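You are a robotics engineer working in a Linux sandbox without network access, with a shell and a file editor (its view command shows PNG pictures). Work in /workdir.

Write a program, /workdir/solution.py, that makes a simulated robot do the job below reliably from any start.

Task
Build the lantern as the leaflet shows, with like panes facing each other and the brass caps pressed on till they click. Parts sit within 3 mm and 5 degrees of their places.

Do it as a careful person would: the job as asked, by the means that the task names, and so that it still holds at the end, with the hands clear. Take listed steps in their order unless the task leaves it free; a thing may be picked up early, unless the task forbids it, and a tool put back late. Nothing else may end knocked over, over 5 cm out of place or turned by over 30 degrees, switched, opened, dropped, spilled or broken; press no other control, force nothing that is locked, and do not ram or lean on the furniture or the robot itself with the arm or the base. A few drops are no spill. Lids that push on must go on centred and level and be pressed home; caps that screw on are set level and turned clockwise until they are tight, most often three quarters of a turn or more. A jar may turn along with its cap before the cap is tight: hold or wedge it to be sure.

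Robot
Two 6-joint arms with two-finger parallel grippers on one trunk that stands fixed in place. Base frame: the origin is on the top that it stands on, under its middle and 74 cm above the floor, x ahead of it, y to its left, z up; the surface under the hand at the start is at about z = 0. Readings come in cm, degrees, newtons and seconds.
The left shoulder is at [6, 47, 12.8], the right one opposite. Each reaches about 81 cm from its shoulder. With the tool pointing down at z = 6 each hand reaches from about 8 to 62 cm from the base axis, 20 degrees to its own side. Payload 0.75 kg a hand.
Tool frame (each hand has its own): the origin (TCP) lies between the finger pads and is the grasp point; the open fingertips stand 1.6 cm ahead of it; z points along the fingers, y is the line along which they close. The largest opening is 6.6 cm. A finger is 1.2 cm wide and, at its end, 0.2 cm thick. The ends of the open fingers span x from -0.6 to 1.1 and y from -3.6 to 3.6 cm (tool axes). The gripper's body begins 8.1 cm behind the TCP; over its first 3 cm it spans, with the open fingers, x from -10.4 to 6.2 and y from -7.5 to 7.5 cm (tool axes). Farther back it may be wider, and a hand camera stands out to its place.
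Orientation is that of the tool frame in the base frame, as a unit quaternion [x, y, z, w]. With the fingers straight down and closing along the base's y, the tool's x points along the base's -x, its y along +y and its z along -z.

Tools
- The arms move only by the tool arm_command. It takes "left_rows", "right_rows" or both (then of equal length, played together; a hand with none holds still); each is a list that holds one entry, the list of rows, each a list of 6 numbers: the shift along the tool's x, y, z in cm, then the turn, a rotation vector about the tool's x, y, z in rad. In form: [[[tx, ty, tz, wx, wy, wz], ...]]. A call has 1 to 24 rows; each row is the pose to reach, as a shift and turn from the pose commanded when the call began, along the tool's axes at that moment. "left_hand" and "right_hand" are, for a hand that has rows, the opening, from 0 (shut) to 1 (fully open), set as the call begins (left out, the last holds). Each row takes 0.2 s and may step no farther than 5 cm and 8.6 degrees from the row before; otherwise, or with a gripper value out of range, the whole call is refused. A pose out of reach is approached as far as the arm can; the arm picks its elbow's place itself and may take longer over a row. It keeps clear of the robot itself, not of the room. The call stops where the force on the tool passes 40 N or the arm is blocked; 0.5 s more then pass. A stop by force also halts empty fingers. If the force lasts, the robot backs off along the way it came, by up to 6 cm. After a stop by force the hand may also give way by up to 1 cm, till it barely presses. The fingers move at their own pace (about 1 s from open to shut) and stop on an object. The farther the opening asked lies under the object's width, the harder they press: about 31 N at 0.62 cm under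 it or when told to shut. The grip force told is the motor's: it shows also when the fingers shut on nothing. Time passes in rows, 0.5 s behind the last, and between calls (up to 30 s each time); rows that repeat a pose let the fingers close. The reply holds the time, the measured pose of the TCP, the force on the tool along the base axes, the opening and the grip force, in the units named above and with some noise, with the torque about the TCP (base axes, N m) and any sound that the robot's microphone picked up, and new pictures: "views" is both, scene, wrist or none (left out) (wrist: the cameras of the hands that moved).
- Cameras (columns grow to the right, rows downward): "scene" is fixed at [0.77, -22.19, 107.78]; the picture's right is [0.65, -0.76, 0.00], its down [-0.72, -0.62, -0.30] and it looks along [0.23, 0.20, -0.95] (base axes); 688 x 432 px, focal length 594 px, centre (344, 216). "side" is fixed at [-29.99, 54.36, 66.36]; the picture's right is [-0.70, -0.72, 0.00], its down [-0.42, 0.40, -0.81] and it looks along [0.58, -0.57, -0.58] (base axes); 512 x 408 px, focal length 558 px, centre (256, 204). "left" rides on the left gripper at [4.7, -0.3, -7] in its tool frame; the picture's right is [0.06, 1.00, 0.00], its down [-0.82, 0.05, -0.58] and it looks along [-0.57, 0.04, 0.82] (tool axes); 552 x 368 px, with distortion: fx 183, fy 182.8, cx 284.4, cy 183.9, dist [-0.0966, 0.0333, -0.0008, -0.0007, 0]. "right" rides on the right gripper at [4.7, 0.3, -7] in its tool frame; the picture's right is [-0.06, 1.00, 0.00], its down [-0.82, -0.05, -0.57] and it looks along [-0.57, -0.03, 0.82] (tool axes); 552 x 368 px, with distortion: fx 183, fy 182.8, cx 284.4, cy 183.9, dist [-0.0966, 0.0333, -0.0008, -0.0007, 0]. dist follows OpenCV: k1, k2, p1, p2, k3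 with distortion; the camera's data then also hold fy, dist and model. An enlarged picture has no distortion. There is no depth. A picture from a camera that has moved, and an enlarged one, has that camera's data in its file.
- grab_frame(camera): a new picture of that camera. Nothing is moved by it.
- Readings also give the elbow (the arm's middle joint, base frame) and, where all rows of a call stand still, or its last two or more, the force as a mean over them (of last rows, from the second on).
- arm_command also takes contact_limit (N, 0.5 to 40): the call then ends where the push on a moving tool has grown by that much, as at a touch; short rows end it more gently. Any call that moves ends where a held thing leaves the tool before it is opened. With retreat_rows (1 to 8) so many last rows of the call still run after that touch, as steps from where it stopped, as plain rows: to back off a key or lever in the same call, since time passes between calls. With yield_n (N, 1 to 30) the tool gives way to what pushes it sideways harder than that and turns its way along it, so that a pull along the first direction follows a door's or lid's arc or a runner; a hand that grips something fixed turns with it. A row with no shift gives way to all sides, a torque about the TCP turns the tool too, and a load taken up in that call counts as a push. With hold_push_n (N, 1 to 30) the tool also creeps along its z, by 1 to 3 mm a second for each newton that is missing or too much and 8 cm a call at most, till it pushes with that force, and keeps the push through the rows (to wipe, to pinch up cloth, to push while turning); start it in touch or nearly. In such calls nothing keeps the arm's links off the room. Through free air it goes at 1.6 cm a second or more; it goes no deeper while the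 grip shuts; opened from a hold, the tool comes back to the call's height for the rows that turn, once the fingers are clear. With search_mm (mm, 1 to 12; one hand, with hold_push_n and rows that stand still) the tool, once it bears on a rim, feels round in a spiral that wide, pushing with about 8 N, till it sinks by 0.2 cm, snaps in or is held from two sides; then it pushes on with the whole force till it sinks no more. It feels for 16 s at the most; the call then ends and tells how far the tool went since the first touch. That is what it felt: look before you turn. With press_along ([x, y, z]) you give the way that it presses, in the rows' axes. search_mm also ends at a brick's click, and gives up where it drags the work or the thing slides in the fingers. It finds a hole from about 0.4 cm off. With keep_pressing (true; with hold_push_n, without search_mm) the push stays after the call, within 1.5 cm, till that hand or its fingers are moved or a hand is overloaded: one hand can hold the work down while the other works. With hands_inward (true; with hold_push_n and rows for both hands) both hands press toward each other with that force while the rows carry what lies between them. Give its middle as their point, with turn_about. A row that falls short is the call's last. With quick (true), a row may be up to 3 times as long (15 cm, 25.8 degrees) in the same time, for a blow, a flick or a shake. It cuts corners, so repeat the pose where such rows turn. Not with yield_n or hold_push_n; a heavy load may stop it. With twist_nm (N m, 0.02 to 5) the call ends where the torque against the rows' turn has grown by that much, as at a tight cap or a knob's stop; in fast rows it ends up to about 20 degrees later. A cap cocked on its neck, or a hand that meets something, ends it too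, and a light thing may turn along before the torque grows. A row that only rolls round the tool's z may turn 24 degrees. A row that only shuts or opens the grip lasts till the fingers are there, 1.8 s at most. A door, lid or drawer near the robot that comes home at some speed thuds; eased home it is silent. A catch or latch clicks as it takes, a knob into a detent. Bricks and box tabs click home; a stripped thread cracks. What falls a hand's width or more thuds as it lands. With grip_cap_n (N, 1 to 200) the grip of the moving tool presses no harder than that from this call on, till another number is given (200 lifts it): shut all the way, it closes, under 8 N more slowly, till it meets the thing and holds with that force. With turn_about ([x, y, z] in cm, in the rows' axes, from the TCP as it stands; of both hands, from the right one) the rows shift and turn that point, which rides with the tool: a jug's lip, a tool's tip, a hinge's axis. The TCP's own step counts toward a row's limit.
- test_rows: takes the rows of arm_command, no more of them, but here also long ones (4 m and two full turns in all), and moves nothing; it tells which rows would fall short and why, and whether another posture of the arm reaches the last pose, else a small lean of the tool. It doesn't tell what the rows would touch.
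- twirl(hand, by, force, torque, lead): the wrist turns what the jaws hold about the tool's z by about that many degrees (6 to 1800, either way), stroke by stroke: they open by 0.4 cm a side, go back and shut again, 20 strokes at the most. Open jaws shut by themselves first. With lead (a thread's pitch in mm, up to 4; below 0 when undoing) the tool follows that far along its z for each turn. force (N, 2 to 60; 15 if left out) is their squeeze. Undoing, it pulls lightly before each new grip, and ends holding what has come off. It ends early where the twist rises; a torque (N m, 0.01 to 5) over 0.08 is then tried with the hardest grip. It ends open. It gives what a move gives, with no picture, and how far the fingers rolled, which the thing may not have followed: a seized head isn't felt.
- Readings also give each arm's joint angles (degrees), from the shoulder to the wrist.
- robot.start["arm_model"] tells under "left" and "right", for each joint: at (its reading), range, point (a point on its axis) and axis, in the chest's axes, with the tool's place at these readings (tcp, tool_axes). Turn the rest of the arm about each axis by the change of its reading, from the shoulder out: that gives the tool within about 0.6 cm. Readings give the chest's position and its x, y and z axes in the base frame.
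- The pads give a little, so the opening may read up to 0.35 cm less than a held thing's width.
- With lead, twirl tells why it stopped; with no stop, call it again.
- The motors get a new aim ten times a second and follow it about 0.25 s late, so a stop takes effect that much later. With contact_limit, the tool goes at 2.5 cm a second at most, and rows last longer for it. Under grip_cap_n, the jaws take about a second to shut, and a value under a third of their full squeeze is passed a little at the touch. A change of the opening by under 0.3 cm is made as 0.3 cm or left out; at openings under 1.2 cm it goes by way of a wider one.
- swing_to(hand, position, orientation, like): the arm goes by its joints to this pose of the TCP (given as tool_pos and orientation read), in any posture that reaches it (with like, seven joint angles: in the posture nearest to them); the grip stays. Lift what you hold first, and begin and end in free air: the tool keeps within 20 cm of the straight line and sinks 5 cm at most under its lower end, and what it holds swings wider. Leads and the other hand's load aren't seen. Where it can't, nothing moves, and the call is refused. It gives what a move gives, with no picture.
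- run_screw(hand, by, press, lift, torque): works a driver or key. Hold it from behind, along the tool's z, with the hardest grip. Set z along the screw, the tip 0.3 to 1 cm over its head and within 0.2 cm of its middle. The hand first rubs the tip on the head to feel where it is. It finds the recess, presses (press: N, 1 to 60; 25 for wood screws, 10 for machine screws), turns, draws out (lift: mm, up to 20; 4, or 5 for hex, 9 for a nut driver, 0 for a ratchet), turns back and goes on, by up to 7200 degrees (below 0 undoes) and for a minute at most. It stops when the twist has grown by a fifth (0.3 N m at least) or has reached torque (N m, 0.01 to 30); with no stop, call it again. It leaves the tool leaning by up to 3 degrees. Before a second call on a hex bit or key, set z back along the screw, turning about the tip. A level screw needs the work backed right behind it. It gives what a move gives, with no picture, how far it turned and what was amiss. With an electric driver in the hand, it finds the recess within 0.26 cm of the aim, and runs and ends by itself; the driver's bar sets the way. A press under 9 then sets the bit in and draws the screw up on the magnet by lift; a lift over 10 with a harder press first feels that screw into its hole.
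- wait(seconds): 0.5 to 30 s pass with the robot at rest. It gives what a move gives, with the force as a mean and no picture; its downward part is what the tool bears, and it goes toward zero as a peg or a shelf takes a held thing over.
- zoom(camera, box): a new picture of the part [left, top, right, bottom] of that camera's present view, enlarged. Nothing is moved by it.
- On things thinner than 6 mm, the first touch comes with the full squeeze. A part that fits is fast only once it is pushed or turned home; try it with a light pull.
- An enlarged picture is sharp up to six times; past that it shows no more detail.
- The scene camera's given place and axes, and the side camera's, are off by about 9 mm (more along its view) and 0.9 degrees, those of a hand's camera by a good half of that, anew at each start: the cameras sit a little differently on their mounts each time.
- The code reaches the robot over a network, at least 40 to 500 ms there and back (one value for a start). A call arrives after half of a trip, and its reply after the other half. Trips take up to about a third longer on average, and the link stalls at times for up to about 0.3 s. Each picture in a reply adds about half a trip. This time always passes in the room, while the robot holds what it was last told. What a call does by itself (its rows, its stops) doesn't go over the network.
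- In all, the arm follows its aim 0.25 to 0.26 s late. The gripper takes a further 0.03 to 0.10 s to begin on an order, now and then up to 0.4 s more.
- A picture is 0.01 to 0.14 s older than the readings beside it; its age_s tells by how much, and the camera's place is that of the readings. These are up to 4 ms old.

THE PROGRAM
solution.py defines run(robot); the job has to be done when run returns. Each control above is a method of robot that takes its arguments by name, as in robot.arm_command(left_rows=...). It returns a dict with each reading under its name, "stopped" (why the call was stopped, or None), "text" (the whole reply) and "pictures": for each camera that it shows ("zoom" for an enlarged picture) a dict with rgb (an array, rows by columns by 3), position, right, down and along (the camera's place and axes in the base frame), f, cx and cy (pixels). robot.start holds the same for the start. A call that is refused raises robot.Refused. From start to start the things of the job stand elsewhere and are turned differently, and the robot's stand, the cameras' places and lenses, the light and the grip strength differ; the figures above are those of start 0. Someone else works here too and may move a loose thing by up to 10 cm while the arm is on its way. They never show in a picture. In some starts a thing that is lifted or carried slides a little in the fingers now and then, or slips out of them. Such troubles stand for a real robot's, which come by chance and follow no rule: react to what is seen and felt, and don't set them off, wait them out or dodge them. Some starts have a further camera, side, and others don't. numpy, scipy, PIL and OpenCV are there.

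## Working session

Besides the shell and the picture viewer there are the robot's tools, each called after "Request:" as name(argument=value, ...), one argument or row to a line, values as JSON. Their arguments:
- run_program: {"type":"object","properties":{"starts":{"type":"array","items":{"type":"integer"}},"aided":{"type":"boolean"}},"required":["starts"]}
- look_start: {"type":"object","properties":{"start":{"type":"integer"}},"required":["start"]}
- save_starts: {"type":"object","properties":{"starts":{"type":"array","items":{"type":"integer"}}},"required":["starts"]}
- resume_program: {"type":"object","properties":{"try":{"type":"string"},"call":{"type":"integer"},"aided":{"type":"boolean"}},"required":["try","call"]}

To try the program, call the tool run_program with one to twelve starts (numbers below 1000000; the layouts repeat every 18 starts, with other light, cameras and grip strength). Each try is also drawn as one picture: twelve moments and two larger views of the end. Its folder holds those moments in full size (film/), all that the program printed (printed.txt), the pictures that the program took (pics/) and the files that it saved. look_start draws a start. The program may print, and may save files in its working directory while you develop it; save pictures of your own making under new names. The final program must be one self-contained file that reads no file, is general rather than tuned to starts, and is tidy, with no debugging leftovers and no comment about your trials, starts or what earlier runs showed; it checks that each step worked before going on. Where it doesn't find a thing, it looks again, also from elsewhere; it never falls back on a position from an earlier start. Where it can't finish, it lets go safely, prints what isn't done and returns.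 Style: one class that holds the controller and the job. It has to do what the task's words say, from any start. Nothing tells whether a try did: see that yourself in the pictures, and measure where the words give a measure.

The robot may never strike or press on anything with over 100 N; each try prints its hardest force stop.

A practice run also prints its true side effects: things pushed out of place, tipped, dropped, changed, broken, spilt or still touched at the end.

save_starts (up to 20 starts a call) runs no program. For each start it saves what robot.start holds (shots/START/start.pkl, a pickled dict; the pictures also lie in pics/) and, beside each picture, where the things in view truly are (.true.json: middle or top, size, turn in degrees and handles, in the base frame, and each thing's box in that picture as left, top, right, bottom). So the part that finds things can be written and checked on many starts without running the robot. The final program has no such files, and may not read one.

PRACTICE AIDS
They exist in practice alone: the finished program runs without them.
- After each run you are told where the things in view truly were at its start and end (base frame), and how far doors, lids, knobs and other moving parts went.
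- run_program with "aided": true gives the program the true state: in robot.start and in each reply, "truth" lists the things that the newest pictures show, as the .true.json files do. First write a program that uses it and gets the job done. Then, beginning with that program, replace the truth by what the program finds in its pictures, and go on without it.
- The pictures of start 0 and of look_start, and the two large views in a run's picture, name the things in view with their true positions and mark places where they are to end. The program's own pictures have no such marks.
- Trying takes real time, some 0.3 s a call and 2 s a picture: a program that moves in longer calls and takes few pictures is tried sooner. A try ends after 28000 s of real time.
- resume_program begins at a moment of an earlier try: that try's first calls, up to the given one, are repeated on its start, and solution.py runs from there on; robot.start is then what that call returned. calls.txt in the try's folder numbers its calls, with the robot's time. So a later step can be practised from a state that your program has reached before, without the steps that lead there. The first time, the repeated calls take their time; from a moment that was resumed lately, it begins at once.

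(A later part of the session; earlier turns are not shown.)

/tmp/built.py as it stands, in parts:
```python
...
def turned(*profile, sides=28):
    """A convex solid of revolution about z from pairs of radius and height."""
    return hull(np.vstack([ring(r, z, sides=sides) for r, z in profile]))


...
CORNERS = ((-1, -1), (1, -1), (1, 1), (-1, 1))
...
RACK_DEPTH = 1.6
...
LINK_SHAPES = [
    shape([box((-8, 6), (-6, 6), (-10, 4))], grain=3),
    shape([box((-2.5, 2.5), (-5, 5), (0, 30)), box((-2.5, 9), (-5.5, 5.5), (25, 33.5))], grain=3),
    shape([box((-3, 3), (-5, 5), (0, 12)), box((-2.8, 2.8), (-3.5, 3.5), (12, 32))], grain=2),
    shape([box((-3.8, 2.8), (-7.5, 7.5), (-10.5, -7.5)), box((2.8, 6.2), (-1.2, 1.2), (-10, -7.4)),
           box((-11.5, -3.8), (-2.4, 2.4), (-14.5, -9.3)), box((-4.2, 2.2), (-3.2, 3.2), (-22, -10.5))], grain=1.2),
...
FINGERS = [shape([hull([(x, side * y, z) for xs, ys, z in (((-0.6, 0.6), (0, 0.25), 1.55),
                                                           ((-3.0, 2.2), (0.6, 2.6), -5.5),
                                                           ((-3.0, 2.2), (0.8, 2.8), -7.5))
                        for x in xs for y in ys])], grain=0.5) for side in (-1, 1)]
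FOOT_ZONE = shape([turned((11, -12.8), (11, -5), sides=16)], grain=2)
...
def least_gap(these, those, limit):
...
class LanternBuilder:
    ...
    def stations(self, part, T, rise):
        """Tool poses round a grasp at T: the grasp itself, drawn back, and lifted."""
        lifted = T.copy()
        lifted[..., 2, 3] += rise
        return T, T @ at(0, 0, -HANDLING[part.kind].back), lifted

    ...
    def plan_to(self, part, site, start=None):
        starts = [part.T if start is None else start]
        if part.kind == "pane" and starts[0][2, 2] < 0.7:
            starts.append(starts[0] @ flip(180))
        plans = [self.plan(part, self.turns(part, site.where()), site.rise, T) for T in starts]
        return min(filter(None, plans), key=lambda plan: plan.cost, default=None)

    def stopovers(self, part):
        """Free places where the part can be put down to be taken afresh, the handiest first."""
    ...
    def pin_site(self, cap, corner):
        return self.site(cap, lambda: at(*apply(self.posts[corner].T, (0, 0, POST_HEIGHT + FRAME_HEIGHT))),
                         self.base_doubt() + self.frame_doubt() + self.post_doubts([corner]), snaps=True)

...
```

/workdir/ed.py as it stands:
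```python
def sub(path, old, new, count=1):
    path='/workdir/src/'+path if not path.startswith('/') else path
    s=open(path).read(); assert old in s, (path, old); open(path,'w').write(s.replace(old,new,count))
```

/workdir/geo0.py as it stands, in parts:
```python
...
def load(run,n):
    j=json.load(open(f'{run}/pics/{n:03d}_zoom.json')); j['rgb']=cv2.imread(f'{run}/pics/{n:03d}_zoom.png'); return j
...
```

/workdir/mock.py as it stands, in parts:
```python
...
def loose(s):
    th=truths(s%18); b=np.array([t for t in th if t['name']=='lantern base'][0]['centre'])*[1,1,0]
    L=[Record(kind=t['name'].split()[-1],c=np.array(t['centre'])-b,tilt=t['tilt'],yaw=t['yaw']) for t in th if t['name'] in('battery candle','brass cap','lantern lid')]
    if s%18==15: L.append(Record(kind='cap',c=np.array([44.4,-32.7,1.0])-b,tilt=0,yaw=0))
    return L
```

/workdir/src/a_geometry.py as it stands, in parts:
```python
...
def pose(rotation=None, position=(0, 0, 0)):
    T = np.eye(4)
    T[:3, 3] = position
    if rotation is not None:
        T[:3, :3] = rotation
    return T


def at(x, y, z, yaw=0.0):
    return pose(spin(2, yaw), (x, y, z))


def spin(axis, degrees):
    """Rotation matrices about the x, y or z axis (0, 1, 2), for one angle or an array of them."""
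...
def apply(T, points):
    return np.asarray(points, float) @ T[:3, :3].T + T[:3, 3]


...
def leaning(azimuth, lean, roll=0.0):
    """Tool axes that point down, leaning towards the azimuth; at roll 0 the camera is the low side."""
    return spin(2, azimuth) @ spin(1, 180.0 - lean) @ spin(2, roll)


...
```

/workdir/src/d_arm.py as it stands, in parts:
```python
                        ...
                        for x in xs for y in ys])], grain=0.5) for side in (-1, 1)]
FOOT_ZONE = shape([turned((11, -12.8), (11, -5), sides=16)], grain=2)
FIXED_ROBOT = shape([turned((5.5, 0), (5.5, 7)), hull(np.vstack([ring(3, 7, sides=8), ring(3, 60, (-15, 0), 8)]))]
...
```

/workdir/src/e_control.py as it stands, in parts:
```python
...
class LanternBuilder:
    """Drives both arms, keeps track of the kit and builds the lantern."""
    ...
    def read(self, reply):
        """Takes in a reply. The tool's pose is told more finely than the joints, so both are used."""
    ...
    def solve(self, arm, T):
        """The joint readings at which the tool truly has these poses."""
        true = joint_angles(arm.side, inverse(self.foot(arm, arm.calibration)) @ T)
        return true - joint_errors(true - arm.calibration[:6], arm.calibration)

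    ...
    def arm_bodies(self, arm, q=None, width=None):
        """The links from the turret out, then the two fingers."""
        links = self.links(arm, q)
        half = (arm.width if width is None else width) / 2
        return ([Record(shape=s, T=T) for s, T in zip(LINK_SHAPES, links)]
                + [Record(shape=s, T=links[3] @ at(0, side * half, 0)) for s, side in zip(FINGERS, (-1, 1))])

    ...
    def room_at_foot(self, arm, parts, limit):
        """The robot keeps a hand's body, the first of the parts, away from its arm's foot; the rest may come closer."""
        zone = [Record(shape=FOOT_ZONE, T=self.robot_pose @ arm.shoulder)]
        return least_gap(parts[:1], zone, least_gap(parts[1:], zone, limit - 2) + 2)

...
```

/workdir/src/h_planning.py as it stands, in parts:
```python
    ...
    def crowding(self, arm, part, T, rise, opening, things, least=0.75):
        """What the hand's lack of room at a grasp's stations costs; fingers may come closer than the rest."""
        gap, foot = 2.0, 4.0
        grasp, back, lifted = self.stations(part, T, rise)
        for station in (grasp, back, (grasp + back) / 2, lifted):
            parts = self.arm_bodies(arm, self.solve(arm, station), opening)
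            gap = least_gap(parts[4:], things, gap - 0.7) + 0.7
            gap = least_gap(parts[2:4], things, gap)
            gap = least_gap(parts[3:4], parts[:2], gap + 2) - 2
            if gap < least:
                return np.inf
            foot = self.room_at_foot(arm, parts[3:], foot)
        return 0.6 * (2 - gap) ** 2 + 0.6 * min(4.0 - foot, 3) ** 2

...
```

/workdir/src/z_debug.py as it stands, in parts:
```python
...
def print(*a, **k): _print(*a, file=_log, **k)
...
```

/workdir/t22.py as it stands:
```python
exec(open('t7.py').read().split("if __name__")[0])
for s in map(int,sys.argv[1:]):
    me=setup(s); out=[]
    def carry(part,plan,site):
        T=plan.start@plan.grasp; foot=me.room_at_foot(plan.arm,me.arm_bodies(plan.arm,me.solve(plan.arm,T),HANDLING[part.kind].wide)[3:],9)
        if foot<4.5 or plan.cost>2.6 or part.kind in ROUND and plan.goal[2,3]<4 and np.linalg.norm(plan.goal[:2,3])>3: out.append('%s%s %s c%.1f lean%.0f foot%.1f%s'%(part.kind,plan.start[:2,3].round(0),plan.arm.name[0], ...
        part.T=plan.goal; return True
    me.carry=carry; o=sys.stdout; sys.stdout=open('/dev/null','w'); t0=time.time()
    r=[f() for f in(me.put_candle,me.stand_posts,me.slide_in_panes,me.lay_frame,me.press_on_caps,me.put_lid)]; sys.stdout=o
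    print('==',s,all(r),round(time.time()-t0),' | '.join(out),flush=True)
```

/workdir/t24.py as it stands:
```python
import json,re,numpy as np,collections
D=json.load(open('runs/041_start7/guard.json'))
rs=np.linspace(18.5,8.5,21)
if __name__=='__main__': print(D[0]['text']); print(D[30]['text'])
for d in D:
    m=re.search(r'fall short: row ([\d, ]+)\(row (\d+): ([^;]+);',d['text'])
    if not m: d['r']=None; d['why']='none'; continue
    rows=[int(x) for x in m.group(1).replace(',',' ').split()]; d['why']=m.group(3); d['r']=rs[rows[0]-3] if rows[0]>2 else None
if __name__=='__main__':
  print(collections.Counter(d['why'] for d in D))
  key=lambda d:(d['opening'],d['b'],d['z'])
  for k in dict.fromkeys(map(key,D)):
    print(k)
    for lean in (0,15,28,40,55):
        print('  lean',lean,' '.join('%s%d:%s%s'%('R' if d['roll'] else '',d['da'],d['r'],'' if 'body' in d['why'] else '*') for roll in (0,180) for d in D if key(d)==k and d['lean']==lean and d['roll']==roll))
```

```bash
cd /workdir; cat /tmp/a.txt; grep -n "FIT cap\|would meet\|REARR\|ROOM" runs/040_start229/log.txt; python3 - <<'E'
exec(open('/workdir/mock.py').read())
for s in (13,7,4):
    print(s,[(l.kind,l.c[:2].round(1)) for l in loose(s)])
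E
cat t7.py | head -40
```

```text
== 7 True 78 cap[-11. -26.] r c1.3 lean15 foot4.2 | cap[-19. -22.] r c1.8 lean28 foot4.3 | cap[-17. -27.] r c3.9 lean15 foot2.0
== 13 True 152 cap[-21. -24.] r c6.0 lean44 foot1.7 (stop)
115:ROOM cap [-9.62  1.4   1.66] 1.17
116:ROOM cap [-7.2  12.72  1.48] 1.29
119:REARRANGE post [ 8.5 36.   3.2] [ 8.5 36.   3.2] [0. 0. 1.] left 0.08 [ 0.  0. -1.]
164:ROOM cap [-9.62  1.4   1.66] 1.17
165:ROOM cap [-7.2  12.72  1.48] 1.29
190:ROOM cap [-9.62  1.4   1.66] 1.16
191:ROOM cap [-7.2  12.72  1.48] 1.29
220:ROOM cap [-9.62  1.4   1.66] 1.17
221:ROOM cap [-7.2  12.72  1.48] 1.29
367:FIT cap [-7.2  12.72  1.48] ('left', np.float64(1.18), array([-0.12, -0.23, -0.97]), array([-0.46, -0.85,  0.26]))
391:FIT cap [-9.62  1.4   1.66] ('right', np.float64(1.21), array([ 0.26,  0.01, -0.97]), array([0.97, 0.02, 0.26]))
414:FIT cap [ 16.53 -36.51  -0.25] ('right', np.float64(1.26), array([ 0.,  0., -1.]), array([-0.94, -0.33, -0.  ]))
439:FIT cap [-20.97 -24.     0.81] ('right', np.float64(2.78), array([ 0.03, -0.72, -0.69]), array([ 0.03, -0.69,  0.72]))
13 [('candle', array([-18.4,   0.2])), ('lid', array([ -7.4, -35.4])), ('cap', array([-7.2, 12.7])), ('cap', array([-9.8,  1.4])), ('cap', array([-20., -24.])), ('cap', array([ 16.5, -36.5]))]
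7 [('candle', array([-18.7,   7.2])), ('lid', array([ 10.4, -41.7])), ('cap', array([ 10.6, -12.9])), ('cap', array([-10.9, -25.6])), ('cap', array([-18.8, -22.3])), ('cap', array([-17.3, -27.4]))]
4 [('candle', array([ 0.1, 16.2])), ('lid', array([ -9.1, -26.5])), ('cap', array([11.3, -0.5])), ('cap', array([-15.9, -24.1])), ('cap', array([ -1.8, -37.1])), ('cap', array([ 16. , -38.8]))]
exec(open('mock.py').read())
# planning only
def setup(s):
    me=builder(s); me.find_board(); b=[t for t in truths(s) if t['name']=='lantern base'][0]['centre']
    me.robot_pose[:]=inverse(at(b[0],b[1],0))
    for a in me.arms: a.q=HOME
    caps=iter(me.caps)
    for t in loose(s):
        p=next(caps) if t.kind=='cap' else getattr(me,t.kind)
        if t.tilt>60: R=spin(2,t.yaw)@spin(0,t.tilt*(-1 if (s,t.kind) in((3,'cap'),) else 1))
        elif t.tilt>0: R=spin(1,-t.tilt) if t.c[0]<-9 else spin(0,t.tilt*(1 if t.c[1]<0 else -1))
        else: R=spin(2,t.yaw)
        p.T=pose(R,t.c)@at(0,0,-p.shape.centre[2]); p.lost=False; me.bodies.append(p)
    for p,c in zip(me.all_of('pane'),'abab'): p.tint=c
    def carry(part,plan,site):
        part.T=plan.goal; me.heard='snap'*bool(part.kind=='cap' and plan.goal[2,3]>10); return True
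    me.carry=carry; me.search=lambda *a,**k:False
    return me
if __name__=='__main__':
  for s in map(int,sys.argv[1:]):
    me=setup(s); print('==',s); t0=time.time()
    print([f() for f in(me.put_candle,me.stand_posts,me.slide_in_panes,me.lay_frame,me.press_on_caps,me.put_lid)],round(time.time()-t0))
```

```bash
cd /workdir; cat /tmp/a.txt | tail -1; sed -n 432,446p runs/040_start229/log.txt; ls runs/040_start229/st | tail -12; sed -n 418,426p runs/040_start223/log.txt;  ls runs/040_start223/st | tail -22
```

```text
== 13 True 152 cap[-21. -24.] r c6.0 lean44 foot1.7 (stop)
   press 12 [ 5.12 -4.93 16.3 ] [-2.1 -1.4 14. ]
  !! t=993 None ['heard: snap']
   press 15 [ 5.09 -4.99 16.19] [ 3.3  3.9 21.4]
  <press> t=990..994 cpu 0.0 -> None
  <put> t=967..994 cpu 2.5 -> True
  <fit> t=951..999 cpu 4.5 -> True
STATE 534 t=999
FIT cap [-20.97 -24.     0.81] ('right', np.float64(2.78), array([ 0.03, -0.72, -0.69]), array([ 0.03, -0.69,  0.72]))
  <travel> t=999..1008 cpu 0.3 -> True
  [120] t=1008 right 0.77/124 d0.06 | cap 0.76/33 [-0.11  0.01  0.02  0.07  0.53 -0.17]
   inspect cap 0.76 0.92
  <settle> t=1008..1009 cpu 0.0 -> 0.17070502070620183
  <settle> t=1009..1013 cpu 0.0 -> 0.26883054225033237
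   shut 1.68
  <take> t=999..1015 cpu 0.7 -> True
0250.pkl
0284.pkl
0317.pkl
0353.pkl
0388.pkl
0418.pkl
0448.pkl
0476.pkl
0506.pkl
0534.pkl
0565.pkl
0602.pkl
  !! t=972 None ['heard: snap']
   press 12 [ 5.03  5.05 16.15] [ 4.7  8.7 20.5]
  <press> t=969..973 cpu 0.0 -> None
  <put> t=949..973 cpu 2.8 -> True
  <fit> t=931..978 cpu 8.4 -> True
STATE 470 t=978
FIT cap [-17.33 -27.39   0.14] ('right', np.float64(1.53), array([-0.03, -0.26, -0.97]), array([-0.1 , -0.96,  0.26]))
  <travel> t=978..997 cpu 0.6 -> True
  [113] t=997 right 0.59/109 d0.02 | cap 0.70/28 [ 0.01 -0.01 -0.    0.04 -0.01 -0.  ]
0067.pkl
0094.pkl
0120.pkl
0152.pkl
0183.pkl
0212.pkl
0254.pkl
0284.pkl
0319.pkl
0348.pkl
0378.pkl
0405.pkl
0446.pkl
0470.pkl
0555.pkl
0588.pkl
```

```bash
cd /workdir; cat > t27.py <<'E'
exec(open('mock.py').read())
for f,xy in (('runs/040_start223/st/0470.pkl',(-17.33,-27.39)),('runs/040_start229/st/0534.pkl',(-21,-24))):
    me=LanternBuilder.__new__(LanternBuilder); vars(me).update(pickle.load(open(f,'rb')))
    cap=min(me.caps,key=lambda c:np.linalg.norm(c.T[:2,3]-xy))
    corner=[c for c in CORNERS if not any(k.placed and np.linalg.norm(k.T[:2,3]-5*np.array(c))<1 for k in me.caps)][0]
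    site=me.pin_site(cap,corner)
    def show(p):
        if not p: print(None); return
        T=p.start@p.grasp; print(p.arm.name,round(p.cost,2),T[:3,2].round(2),'foot',round(me.room_at_foot(p.arm,me.arm_bodies(p.arm,me.solve(p.arm,T),3.8)[3:],9),2))
    print(f,corner); show(me.plan_to(cap,site))
    for T in me.stopovers(cap)[:3]:
        stop=me.site(cap,T.copy,sink=RACK_DEPTH); print(T[:3,3]); show(me.plan_to(cap,stop)); show(me.plan_to(cap,site,T))
E
python3 t27.py
```

```text
runs/040_start223/st/0470.pkl (-1, -1)
right 2.71 [-0.17 -0.44 -0.88] foot 2.86
[ -6.  -20.    1.4]
right 2.74 [-0.17 -0.44 -0.88] foot 2.86
right 0.85 [ 0.  0. -1.] foot 8.06
[-6.  20.   1.4]
right 2.74 [-0.17 -0.44 -0.88] foot 2.86
right 1.25 [ 0.07  0.25 -0.97] foot 9
[-10.  -26.    1.4]
right 2.74 [-0.17 -0.44 -0.88] foot 2.86
right 1.25 [-0.18 -0.18 -0.97] foot 4.17
runs/040_start229/st/0534.pkl (1, 1)
right 5.76 [-0.65  0.04 -0.76] foot 1.77
[ -6.  -20.    1.4]
right 5.77 [-0.65  0.04 -0.76] foot 1.77
right 1.27 [-0.26 -0.   -0.97] foot 9
[-6.  20.   1.4]
right 5.77 [-0.65  0.04 -0.76] foot 1.77
right 1.39 [ 0.07  0.25 -0.97] foot 9
[-10.  -26.    1.4]
right 5.77 [-0.65  0.04 -0.76] foot 1.77
right 1.27 [-0.07 -0.25 -0.97] foot 4.98
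```

```bash
cd /workdir; cat > t28.py <<'E'
exec(open('mock.py').read())
f,xy='runs/040_start229/st/0534.pkl',(-21,-24)
me=LanternBuilder.__new__(LanternBuilder); vars(me).update(pickle.load(open(f,'rb')))
cap=min(me.caps,key=lambda c:np.linalg.norm(c.T[:2,3]-xy)); p=me.plan_to(cap,me.pin_site(cap,(1,1)))
arm=p.arm; T=p.start@p.grasp; print(T, p.grasp, me.robot_pose@arm.shoulder, me.solve(arm,T))
z=[Record(shape=FOOT_ZONE, T=me.robot_pose @ arm.shoulder)]
for S in me.stations(cap,T,p.lift): print([round(least_gap([b],z,9),2) for b in me.arm_bodies(arm,me.solve(arm,S),3.8)[3:]])
E
python3 t28.py
```

```text
[[  0.76  -0.06  -0.65 -19.32]
 [ -0.05  -1.     0.04 -24.1 ]
 [ -0.65   0.    -0.76   1.62]
 [  0.     0.     0.     1.  ]] [[ 0.03 -1.    0.03 -0.03]
 [-0.69 -0.04 -0.72  0.72]
 [ 0.72  0.   -0.69  1.69]
 [ 0.    0.    0.    1.  ]] [[  1.     0.     0.   -27.85]
 [ -0.     1.     0.   -39.16]
 [  0.     0.     1.    12.8 ]
 [  0.     0.     0.     1.  ]] [  33.      6.33  140.8    25.33   69.7  -158.9 ]
[np.float64(1.77), np.float64(6.13), np.float64(2.54)]
[np.float64(4.28), np.float64(6.15), np.float64(3.66)]
[np.float64(3.11), np.float64(5.98), np.float64(2.64)]
```

```bash
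cd /workdir; cat > t29.py <<'E'
exec(open('mock.py').read())
import t24
from scipy.optimize import least_squares
D=[d for d in t24.D if 'body' in d['why'] and d['r']]
def T_of(d,r): 
    R=leaning(d['b']+180+d['da'],d['lean'],d['roll']); return pose(R,np.r_[0,0,d['z']]+r*spin(2,d['b'])[:,0])
rz=lambda p:np.c_[np.hypot(p[:,0],p[:,1]),p[:,2]]
def pts(T,op): return rz(apply(T,LINK_SHAPES[3].points)), rz(np.vstack([apply(T@at(0,s*op/2,0),f.points) for f,s in zip(FINGERS,(-1,1))]))
P=[pts(T_of(d,d['r']+.25),d['opening']) for d in D]
def dist(p,R,z1,ang,c): return np.maximum(np.maximum(p[:,0]-R,p[:,1]-z1),(p[:,0]-R)*np.cos(ang)+(p[:,1]-z1)*np.sin(ang)+c).min()
def g(P,R,z1,ang,c,b): return np.array([min(dist(h,R,z1,ang,c),dist(f,R,z1,ang,c)+b) for h,f in P])
T=np.array([[0.76,-0.06,-0.65,-19.32+27.85],[-0.05,-1,.04,-24.1+39.16],[-.65,0,-.76,1.62],[0,0,0,1]]); ok=[pts(T,3.8)]
res=[]
for R in (8,9,10,11,12):
  for z1 in (5,6.5,7.8,9,11,13):
    for c in (0,1,2,3,4):
      for ang in (30,45,60):
       for b in (0,1,2,3):
        x=(R,z1,np.radians(ang),c,b); v=g(P,*x); res.append((v.std(),R,z1,ang,c,b,v.mean(),v.max(),g(ok,*x)[0]))
for r in sorted(res)[:20]: print(np.round(r,2))
print([np.round(r,2) for r in res if r[1:6] in((11,7.8,45,0,2),(9,7.8,45,0,0))])
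E
python3 t29.py; sed -n 1,218p src/a_geometry.py | grep -n "def turned" -A8
```

```text
[ 0.54 12.    9.   30.    0.    2.    0.42  1.83  0.85]
[ 0.54 12.    9.   60.    0.    2.    0.42  1.83  0.85]
[ 0.54 12.    9.   45.    0.    2.    0.42  1.83  0.9 ]
[ 0.57 11.    7.8  30.    0.    2.    1.53  2.9   2.31]
[ 0.57 11.    9.   30.    0.    1.    0.47  1.83  1.71]
[ 0.57 11.    9.   45.    0.    1.    0.48  1.83  1.64]
[ 0.57 11.    9.   60.    0.    1.    0.48  1.83  1.52]
[ 0.57 12.    7.8  30.    0.    3.    1.45  2.9   1.63]
[ 0.57 11.    7.8  45.    0.    2.    1.54  2.9   2.46]
[ 0.57 11.    7.8  60.    0.    2.    1.55  2.9   2.34]
[ 0.58 12.    7.8  45.    0.    3.    1.47  2.9   1.71]
[ 0.58 12.    7.8  60.    0.    3.    1.47  2.9   1.55]
[ 0.58 10.    6.5  45.    0.    3.    3.33  4.8   4.05]
[ 0.59 10.    6.5  60.    0.    3.    3.34  4.85  3.67]
[ 0.59 10.    6.5  30.    0.    3.    3.28  4.88  3.83]
[ 0.6   9.    6.5  30.    0.    2.    3.39  4.8   4.7 ]
[ 0.6  10.    7.8  30.    0.    2.    2.21  3.66  3.18]
[ 0.6  10.    7.8  60.    0.    2.    2.24  3.82  2.85]
[ 0.6  10.    7.8  45.    0.    2.    2.23  3.66  3.17]
[ 0.6  12.    9.   30.    1.    2.    0.55  1.89  1.85]
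[array([ 0.67,  9.  ,  7.8 , 45.  ,  0.  ,  0.  ,  1.61,  2.99,  3.87]), array([ 0.57, 11.  ,  7.8 , 45.  ,  0.  ,  2.  ,  1.54,  2.9 ,  2.46])]
139:def turned(*profile, sides=28):
140-    """A convex solid of revolution about z from pairs of radius and height."""
141-    return hull(np.vstack([ring(r, z, sides=sides) for r, z in profile]))
142-
143-
144-def lines(points, normal=UP, closed=True):
145-    """Edges that are drawn on a face, like the rim of a hole."""
146-    points = np.asarray(points, float)
147-    ends = zip(points, np.roll(points, -1, 0)) if closed else zip(points[:-1], points[1:])
```

```bash
cd /workdir; cat > /tmp/e.py <<'E'
from ed import sub
sub('d_arm.py','turned((11, -12.8), (11, -5), sides=16)','turned((11, -12.8), (11, -5.3), (10.7, -5), sides=16)')
sub('h_planning.py','gap, foot = 2.0, 4.0','gap, foot = 2.0, 3.6')
sub('h_planning.py','0.6 * min(4.0 - foot, 3) ** 2','min(3.6 - foot, 2.4) ** 2')
E
PYTHONPATH=. python3 /tmp/e.py; (python3 t22.py 7 13 > /tmp/a.txt 2>&1 &) ; python3 t27.py;  python3 t22.py 4 12; sleep 20; cat /tmp/a.txt
```

```text
runs/040_start223/st/0470.pkl (-1, -1)
right 2.35 [-0.17 -0.44 -0.88] foot 3.0
[ -6.  -20.    1.4]
right 2.38 [-0.17 -0.44 -0.88] foot 3.0
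right 0.85 [ 0.  0. -1.] foot 8.06
[-6.  20.   1.4]
right 2.38 [-0.17 -0.44 -0.88] foot 3.0
right 1.25 [ 0.07  0.25 -0.97] foot 9
[-10.  -26.    1.4]
right 2.38 [-0.17 -0.44 -0.88] foot 3.0
right 1.1 [ 0. -0. -1.] foot 3.1
runs/040_start229/st/0534.pkl (1, 1)
right 5.29 [-0.65  0.04 -0.76] foot 2.01
[ -6.  -20.    1.4]
right 5.3 [-0.65  0.04 -0.76] foot 2.01
right 1.27 [-0.26 -0.   -0.97] foot 9
[-6.  20.   1.4]
right 5.3 [-0.65  0.04 -0.76] foot 2.01
right 1.39 [ 0.07  0.25 -0.97] foot 9
[-10.  -26.    1.4]
right 5.3 [-0.65  0.04 -0.76] foot 2.01
right 1.27 [-0.07 -0.25 -0.97] foot 5.1
== 4 True 128 cap[11. -0.] r c0.9 lean0 foot9.0 (stop) | cap[-16. -24.] r c1.9 lean15 foot2.8
== 12 True 91 cap[ -3. -46.] r c3.9 lean43 foot2.5
== 7 True 75 cap[-11. -26.] r c1.1 lean0 foot3.1 | cap[-19. -22.] r c1.3 lean15 foot3.5 | cap[-17. -27.] r c3.6 lean15 foot2.2
== 13 True 150 cap[-21. -24.] r c5.7 lean44 foot1.9 (stop)
```

```bash
cd /workdir; cat src/a_geometry.py src/b_kit.py
```

```text
"""Builds the lantern of the leaflet with two arms.

All places are kept in the board's frame: its origin lies on the table under the middle of the mat,
x points away from the robot and z up. Lengths are in cm and joint angles in degrees. Cameras and
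parts are located by fitting the edges of a model of the kit to the pictures.
"""
import itertools
from types import SimpleNamespace as Record

import cv2
import numpy as np
from scipy.spatial import ConvexHull
from scipy.spatial.transform import Rotation

HANDS = ("left", "right")
UP = np.array([0.0, 0.0, 1.0])


# ---------------------------------------------------------------- poses

def pose(rotation=None, position=(0, 0, 0)):
    T = np.eye(4)
    T[:3, 3] = position
    if rotation is not None:
        T[:3, :3] = rotation
    return T


def at(x, y, z, yaw=0.0):
    return pose(spin(2, yaw), (x, y, z))


def spin(axis, degrees):
    """Rotation matrices about the x, y or z axis (0, 1, 2), for one angle or an array of them."""
    angle = np.radians(degrees)
    i, j = (axis + 1) % 3, (axis + 2) % 3
    R = np.zeros(np.shape(angle) + (3, 3))
    R[..., axis, axis] = 1
    R[..., i, i] = R[..., j, j] = np.cos(angle)
    R[..., j, i] = np.sin(angle)
    R[..., i, j] = -R[..., j, i]
    return R


def inverse(T):
    return pose(T[:3, :3].T, -T[:3, :3].T @ T[:3, 3])


def apply(T, points):
    return np.asarray(points, float) @ T[:3, :3].T + T[:3, 3]


def shifted(T, shift):
    return pose(T[:3, :3], T[:3, 3] + shift)


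def nudged(T, step):
    """T after a shift and a turn (a rotation vector, about T's origin), both in the outer axes."""
    return pose(Rotation.from_rotvec(step[3:]).as_matrix() @ T[:3, :3], T[:3, 3] + step[:3])


def nudged_about(T, step, pivot):
    return nudged(pose(None, pivot), step) @ shifted(T, -pivot)


def nudged_against(T, step):
    """Where a camera at T must be to see the world as if that had taken the step about the camera."""
    R = Rotation.from_rotvec(-step[3:]).as_matrix()
    return pose(R @ T[:3, :3], T[:3, 3] - R @ step[:3])


def offset(A, B):
    """The step that nudges B to A; both may be stacks of poses."""
    turn = Rotation.from_matrix(A[..., :3, :3] @ np.swapaxes(B[..., :3, :3], -1, -2))
    return np.concatenate([A[..., :3, 3] - B[..., :3, 3], turn.as_rotvec()], -1)


def unit(v):
    return v / (np.linalg.norm(v, axis=-1, keepdims=True) + 1e-12)


def angle_between(a, b):
    return float(np.degrees(np.arccos(np.clip(unit(a) @ unit(b), -1, 1))))


def spread(shift, turn, axes=np.eye(3)):
    """Covariance of a pose from its standard deviations (cm, degrees) along the given axes."""
    deviations = np.r_[np.broadcast_to(shift, 3), np.radians(np.broadcast_to(turn, 3))]
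    A = np.kron(np.eye(2), axes) * deviations
    return A @ A.T


def leaning(azimuth, lean, roll=0.0):
    """Tool axes that point down, leaning towards the azimuth; at roll 0 the camera is the low side."""
    return spin(2, azimuth) @ spin(1, 180.0 - lean) @ spin(2, roll)


def about(covariance, lever):
    """The covariance of a pose that shifts and turns about a point; its origin lies `lever` from there."""
    carry = np.eye(6)
    carry[:3, 3:] = np.cross(np.eye(3), lever).T
    return carry @ covariance @ carry.T


# ---------------------------------------------------------------- shapes

def hull(points):
    """A convex solid: its planes, and its edges as rows of both ends, both normals and sharpness."""
    points = np.asarray(points, float)
    h = ConvexHull(points)
    edges = []
    for i, neighbours in enumerate(h.neighbors):
        for k, j in enumerate(neighbours):
            n, m = h.equations[i, :3], h.equations[j, :3]
            if i < j and n @ m < 0.9999:
                a, b = points[np.delete(h.simplices[i], k)]
                edges.append(np.r_[a, b, n, m, n @ m < 0.6])
    centre = (points.min(0) + points.max(0)) / 2
    return Record(planes=np.unique(h.equations.round(6), axis=0), edges=np.array(edges), centre=centre,
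                  radius=np.linalg.norm(points - centre, axis=1).max())


def box(xs, ys, zs, bevel=0.0):
    corners = np.array(list(itertools.product(xs, ys, zs)), float)
    inward = np.sign(corners.mean(0) - corners) * bevel
    return hull(np.unique(np.vstack([corners + inward * (1 - keep) for keep in np.eye(3)]), axis=0))


def ring(radius, z, centre=(0, 0), sides=28):
    a = (np.arange(sides) + 0.5) * 2 * np.pi / sides
    radius = radius * 2 / (1 + np.cos(np.pi / sides))
    return np.c_[centre[0] + radius * np.cos(a), centre[1] + radius * np.sin(a), np.full(sides, z)]


def square(half, z, centre=(0, 0)):
    return np.array([[centre[0] + i * half, centre[1] + j * half, z] for i, j in CORNERS])


def turned(*profile, sides=28):
    """A convex solid of revolution about z from pairs of radius and height."""
    return hull(np.vstack([ring(r, z, sides=sides) for r, z in profile]))


def lines(points, normal=UP, closed=True):
    """Edges that are drawn on a face, like the rim of a hole."""
    points = np.asarray(points, float)
    ends = zip(points, np.roll(points, -1, 0)) if closed else zip(points[:-1], points[1:])
    return np.array([np.r_[a, b, normal, normal, 1] for a, b in ends])


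def along_edges(edges, counts):
    """Points spread evenly over the edges, and the index of the edge that each lies on."""
    index = np.repeat(np.arange(len(edges)), counts)
    share = (np.arange(len(index)) - np.repeat(np.cumsum(counts) - counts, counts) + 0.5) / counts[index]
    return edges[index, :3] + share[:, None] * (edges[index, 3:6] - edges[index, :3]), index


def shape(solids, marks=(), grain=0.7):
    """Convex solids and marks on them, with points on their edges for clearance checks."""
    edges = np.vstack([s.edges for s in solids])
    counts = np.ceil(np.linalg.norm(edges[:, 3:6] - edges[:, :3], axis=1) / grain).astype(int)
    points = np.vstack([edges[:, :3], along_edges(edges, counts)[0]])
    points = points[np.unique((points * 2 / grain).round(), axis=0, return_index=True)[1]]
    centre = (points.min(0) + points.max(0)) / 2
    return Record(solids=solids, edges=np.vstack([edges, *marks]), points=points, centre=centre,
                  radius=np.linalg.norm(points - centre, axis=1).max())


def depth_outside(solid, points):
    """How far the points lie outside the solid; never more than their true distance."""
    return (points @ solid.planes[:, :3].T + solid.planes[:, 3]).max(-1)


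def hidden(eye, points, bodies, grown=-0.03):
    """Which of the points lie behind or within one of the bodies, grown by so much, seen from the eye."""
    result = np.zeros(len(points), bool)
    for body in bodies:
        into = inverse(body.T)
        start, rays = apply(into, eye), (points - eye) @ into[:3, :3].T
        lengths = (rays * rays).sum(1)
        for solid in body.shape.solids:
            share = np.clip(rays @ (solid.centre - start) / lengths, 0, 1)
            miss = ((start + share[:, None] * rays - solid.centre) ** 2).sum(1)
            near = np.flatnonzero((miss < (solid.radius + grown) ** 2) & ~result)
            height = solid.planes[:, :3] @ start + solid.planes[:, 3] - grown
            if len(near) and height.max() > 0:
                rate = rays[near] @ solid.planes[:, :3].T + 1e-12
                crossing = -height / rate
                enter = np.where(rate < 0, crossing, 0).max(1)
                result[near] = np.maximum(enter, 0) < np.minimum(np.where(rate > 0, crossing, 1).min(1), 1)
    return result


def floor_under(points, bodies):
    """The height of the highest surface of the bodies that is below each point or round it."""
    floor = np.zeros(len(points))
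    for body in bodies:
        for solid in body.shape.solids:
            normals = solid.planes[:, :3] @ body.T[:3, :3].T
            rise = normals[:, 2] + 1e-9
            z = (normals @ body.T[:3, 3] - solid.planes[:, 3] - points[:, :2] @ normals[:, :2].T) / rise
            top, bottom = z[:, rise > 0].min(1), z[:, rise < 0].max(1)
            floor = np.where((bottom < top) & (bottom < points[:, 2]), np.maximum(floor, top), floor)
    return floor


def let_down(shape, T, floors):
    """The pose in which a shape at T comes to lie on the floors, tipped as they make it."""
    for _ in range(3):
        points, centre = apply(T, shape.points), apply(T, shape.centre)
        lifts = floor_under(points + 3 * UP, floors) - points[:, 2]
        planes = ConvexHull(np.c_[(points - centre)[:, :2], lifts], qhull_options="QJ").equations
        planes = planes[planes[:, 2] > 0.1]
        heights = -planes[:, 3] / planes[:, 2]
        T = nudged_about(T, np.r_[0, 0, heights.min(), np.cross(UP, planes[heights.argmin(), :3])], centre)
    return T


# ---------------------------------------------------------------- the kit

CORNERS = ((-1, -1), (1, -1), (1, 1), (-1, 1))
BOARD_TOP, MAT_TOP = 1.4, 1.6
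BASE_HEIGHT, SOCKET_DEPTH, RECESS_DEPTH, POST_PITCH = 2.6, 1.6, 1.6, 5.0
POST_HEIGHT, PIN_HEIGHT, PANE_HEIGHT, FRAME_HEIGHT, PLUG_HEIGHT = 10.5, 2.3, 10.4, 1.4, 0.8
POST_RACK = [at(8.5, y, 3.2) for y in (16.5, 23.0, 29.5, 36.0)]
PANE_RACK = [at(7.5, y, 1.4) for y in (-16.5, -22.7, -28.9, -35.1)]
FRAME_REST = at(-5.5, 28.0, 2.3)
RACK_DEPTH = 1.6


def post_shape():
    """The origin lies in the post's shoulder; the grooves are in its +x and -y faces."""
    tenon = hull(np.vstack([square(0.71, 0), square(0.71, -1.42), square(0.53, -SOCKET_DEPTH)]))
    pin = turned((0.45, POST_HEIGHT), (0.45, POST_HEIGHT + 1.7), (0.18, POST_HEIGHT + PIN_HEIGHT), sides=16)
    grooves = []
    for R in (np.eye(3), spin(2, -90)):
        grooves += [lines([R @ (1.1, y, z) for z in (0, POST_HEIGHT)], R[:, 0], False) for y in (-0.35, 0.35)]
        notch = ((1.1, -0.35), (0.55, -0.35), (0.55, 0.35), (1.1, 0.35))
        grooves.append(lines([R @ (x, y, POST_HEIGHT) for x, y in notch], closed=False))
    return shape([box((-1.1, 1.1), (-1.1, 1.1), (0, POST_HEIGHT)), tenon, pin], grooves)


def flip(degrees):
    """A pane's turn in its own plane, about its middle."""
    return pose(spin(1, degrees), (0, 0, PANE_HEIGHT / 2)) @ at(0, 0, -PANE_HEIGHT / 2)


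def corner_places(pitch=POST_PITCH):
    return [(i * pitch, j * pitch) for i, j in CORNERS]


SHAPES = {
    "board": shape([box((-14.5, 14.5), (-40, 40), (0, BOARD_TOP)),
                    box((-9.5, 9.5), (-9.5, 9.5), (BOARD_TOP, MAT_TOP)),
                    box((6.5, 10.5), (13.75, 38.75), (BOARD_TOP, 3.2)),
                    box((2.0, 13.0), (-37.5, -14.1), (BOARD_TOP, 3.0)),
                    box((-11.5, -10.5), (20, 36), (BOARD_TOP, 2.3)), box((-0.5, 0.5), (20, 36), (BOARD_TOP, 2.3))],
                   [lines(square(0.765, 3.2, T[:2, 3])) for T in POST_RACK], grain=1.5),
    "base": shape([box((-7, 7), (-7, 7), (0, BASE_HEIGHT))],
                  [lines(square(0.765, BASE_HEIGHT, c)) for c in corner_places()]
                  + [lines(ring(2.09, BASE_HEIGHT))]),
    "post": post_shape(),
    "pane": shape([box((-4.35, 4.35), (-0.3, 0.3), (0, PANE_HEIGHT))]),
    "frame": shape([box((-6.8, 6.8), (-6.8, 6.8), (0, FRAME_HEIGHT))],
                   [lines(ring(0.55, FRAME_HEIGHT, c, 12)) for c in corner_places()]
                   + [lines(ring(3.05, FRAME_HEIGHT))]),
    "candle": shape([turned((2.0, 0), (2.0, 4.0)), turned((0.25, 4.0), (0.45, 4.7), (0.1, 5.9), sides=12)]),
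    "cap": shape([turned((0.9, 0), (0.9, 1.25), (0.78, 1.6), (0.5, 1.87), (0.15, 2.0))], grain=0.4),
    "lid": shape([turned((2.7, 0), (2.9, 0.3), (2.9, PLUG_HEIGHT)), turned((3.7, PLUG_HEIGHT), (3.7, 1.4), (1.0, 2.0)),
                  turned((1.0, 2.0), (1.0, 4.0), (0.8, 4.2))]),
    "lantern": shape([box((-7, 7), (-7, 7), (0, BASE_HEIGHT + POST_HEIGHT + FRAME_HEIGHT))]),
    "leaflet": shape([hull([(x, y, z) for x, z in ((0, 0), (14.5, 27), (25, 0)) for y in (-20.7, 20.7)])], grain=1.5),
}
TABLE = shape([box((-90, 90), (-110, 110), (-5, 0))], grain=50)

# How each kind of part is held: the pads' points on it with the azimuths that the tool may lean
# towards (None: any), how far ahead of the TCP they touch, its width there, the opening on the way
# to it and from it, how far the fingers draw back, how far it sinks into its place, and its mass.
SQUARE = (0, 90, 180, 270)
HANDLING = {
    "candle": Record(pads=[((0, 0, 3.25), None)], ahead=0.5, width=4.0, wide=6.4, loose=5.2, back=5.0,
                     sink=RECESS_DEPTH, mass=0.04),
    "post": Record(pads=[((0, 0, z), SQUARE) for z in (5.7, 7.7, 8.9)], ahead=0.4, width=2.2, wide=4.2, loose=3.6,
                   back=7.5, sink=SOCKET_DEPTH, mass=0.035),
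    "pane": Record(pads=[((x, 0, z), (0, 180)) for x in (0, -1.2, 1.2, -2.2, 2.2) for z in (7.3, 8.3, 9.3)]
                   + [((3.25 * side, 0, z), (90 + 90 * side,)) for side in (-1, 1) for z in (9.3, 8, 6.7, 5.4)],
                   ahead=0.8, width=0.6, wide=2.8, loose=1.8, back=6.0, sink=POST_HEIGHT, mass=0.06),
    "face": Record(pads=[((0, 0, 0.8), None)], ahead=1.6, wide=4.5, loose=4.5, back=3.0, sink=0),
    "frame": Record(pads=[(spin(2, a) @ (4.925, 0, 0.7), (a - 90, a + 90)) for a in SQUARE], ahead=0.4, width=3.75,
                    wide=5.8, loose=4.8, back=4.5, sink=PIN_HEIGHT, mass=0.11),
    "cap": Record(pads=[((0, 0, 1.0), None)], ahead=1.0, width=1.8, wide=3.8, loose=3.0, back=3.5,
                  sink=PIN_HEIGHT - FRAME_HEIGHT, mass=0.03),
    "dome": Record(pads=[((0, 0, 2.5), None)], ahead=1.6, wide=0.45, loose=0.45, back=2.5, sink=0),
    "lid": Record(pads=[((0, 0, 3.2), None)], ahead=0.8, width=2.0, wide=4.4, loose=3.4, back=4.0,
                  sink=PLUG_HEIGHT, mass=0.04),
}
FIRM_HOLD = 7.5  # Where a tall part is best held: it has length to slide, and the hand stays above the rest.
ROUND = ("candle", "cap", "lid")
FLOORS = ("table", "board", "base", "frame")

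# What gives each kind of part away: its tint, points that have it, and the tilts at which it comes to rest.
LOOKS = {
    "candle": Record(tint="white", points=np.vstack([ring(r, z, sides=8) for r in (0.8, 1.4) for z in (2.2, 3.6)]), tilts=(0, 90)),
    "post": Record(tint="brass", points=np.vstack([ring(0.2, POST_HEIGHT + z, sides=4) for z in (0.5, 1.0, 1.5)]), tilts=(90,)),
    "pane": Record(tint=None, points=np.array(list(itertools.product((-3, -1, 1, 3), (0,), (1.7, 4, 6.4, 8.7)))), tilts=(90,)),
    "frame": Record(tint=None, points=square(5, 0.7), tilts=(0,)),
    "cap": Record(tint="brass", points=np.vstack([ring(0.6, z, sides=8) for z in (0.3, 0.9, 1.4)]), tilts=(0, 90)),
    "lid": Record(tint="orange", points=np.vstack([ring(0.6, z, sides=8) for z in (2.8, 3.7)]), tilts=(0, 22)),
}


def new_part(kind, T=None):
    return Record(kind=kind, shape=SHAPES[kind], T=T, placed=False, lost=T is None, misses=[], haunts=[],
                  tint=LOOKS[kind].tint if kind in LOOKS else None)


def shade_chart():
    """Points on the flat tops of the kit and on the table round it, and how bright they are."""
    x, y = [a.ravel() for a in np.meshgrid(np.arange(-19.2, 16.5, 1.9), np.arange(-44.65, 45, 1.9))]
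    z, shade = np.zeros(len(x)), np.full(len(x), 0.6)
    for (x0, x1, y0, y1), top, value in (((-14.5, 14.5, -40, 40), BOARD_TOP, 1.0), ((-9.5, 9.5, -9.5, 9.5), MAT_TOP, 0.15),
                                         ((-7, 7, -7, 7), 4.2, 0.35), ((6.5, 10.5, 13.75, 38.75), 3.2, 0.2),
                                         ((2, 13, -37.5, -14.1), 3.0, 0.2), ((-12.3, 1.3, 21.2, 34.8), 3.7, 1.0)):
        within = (x > x0) & (x < x1) & (y > y0) & (y < y1)
        z[within], shade[within] = top, value
    return np.c_[x, y, z], shade.astype(np.float32)
```

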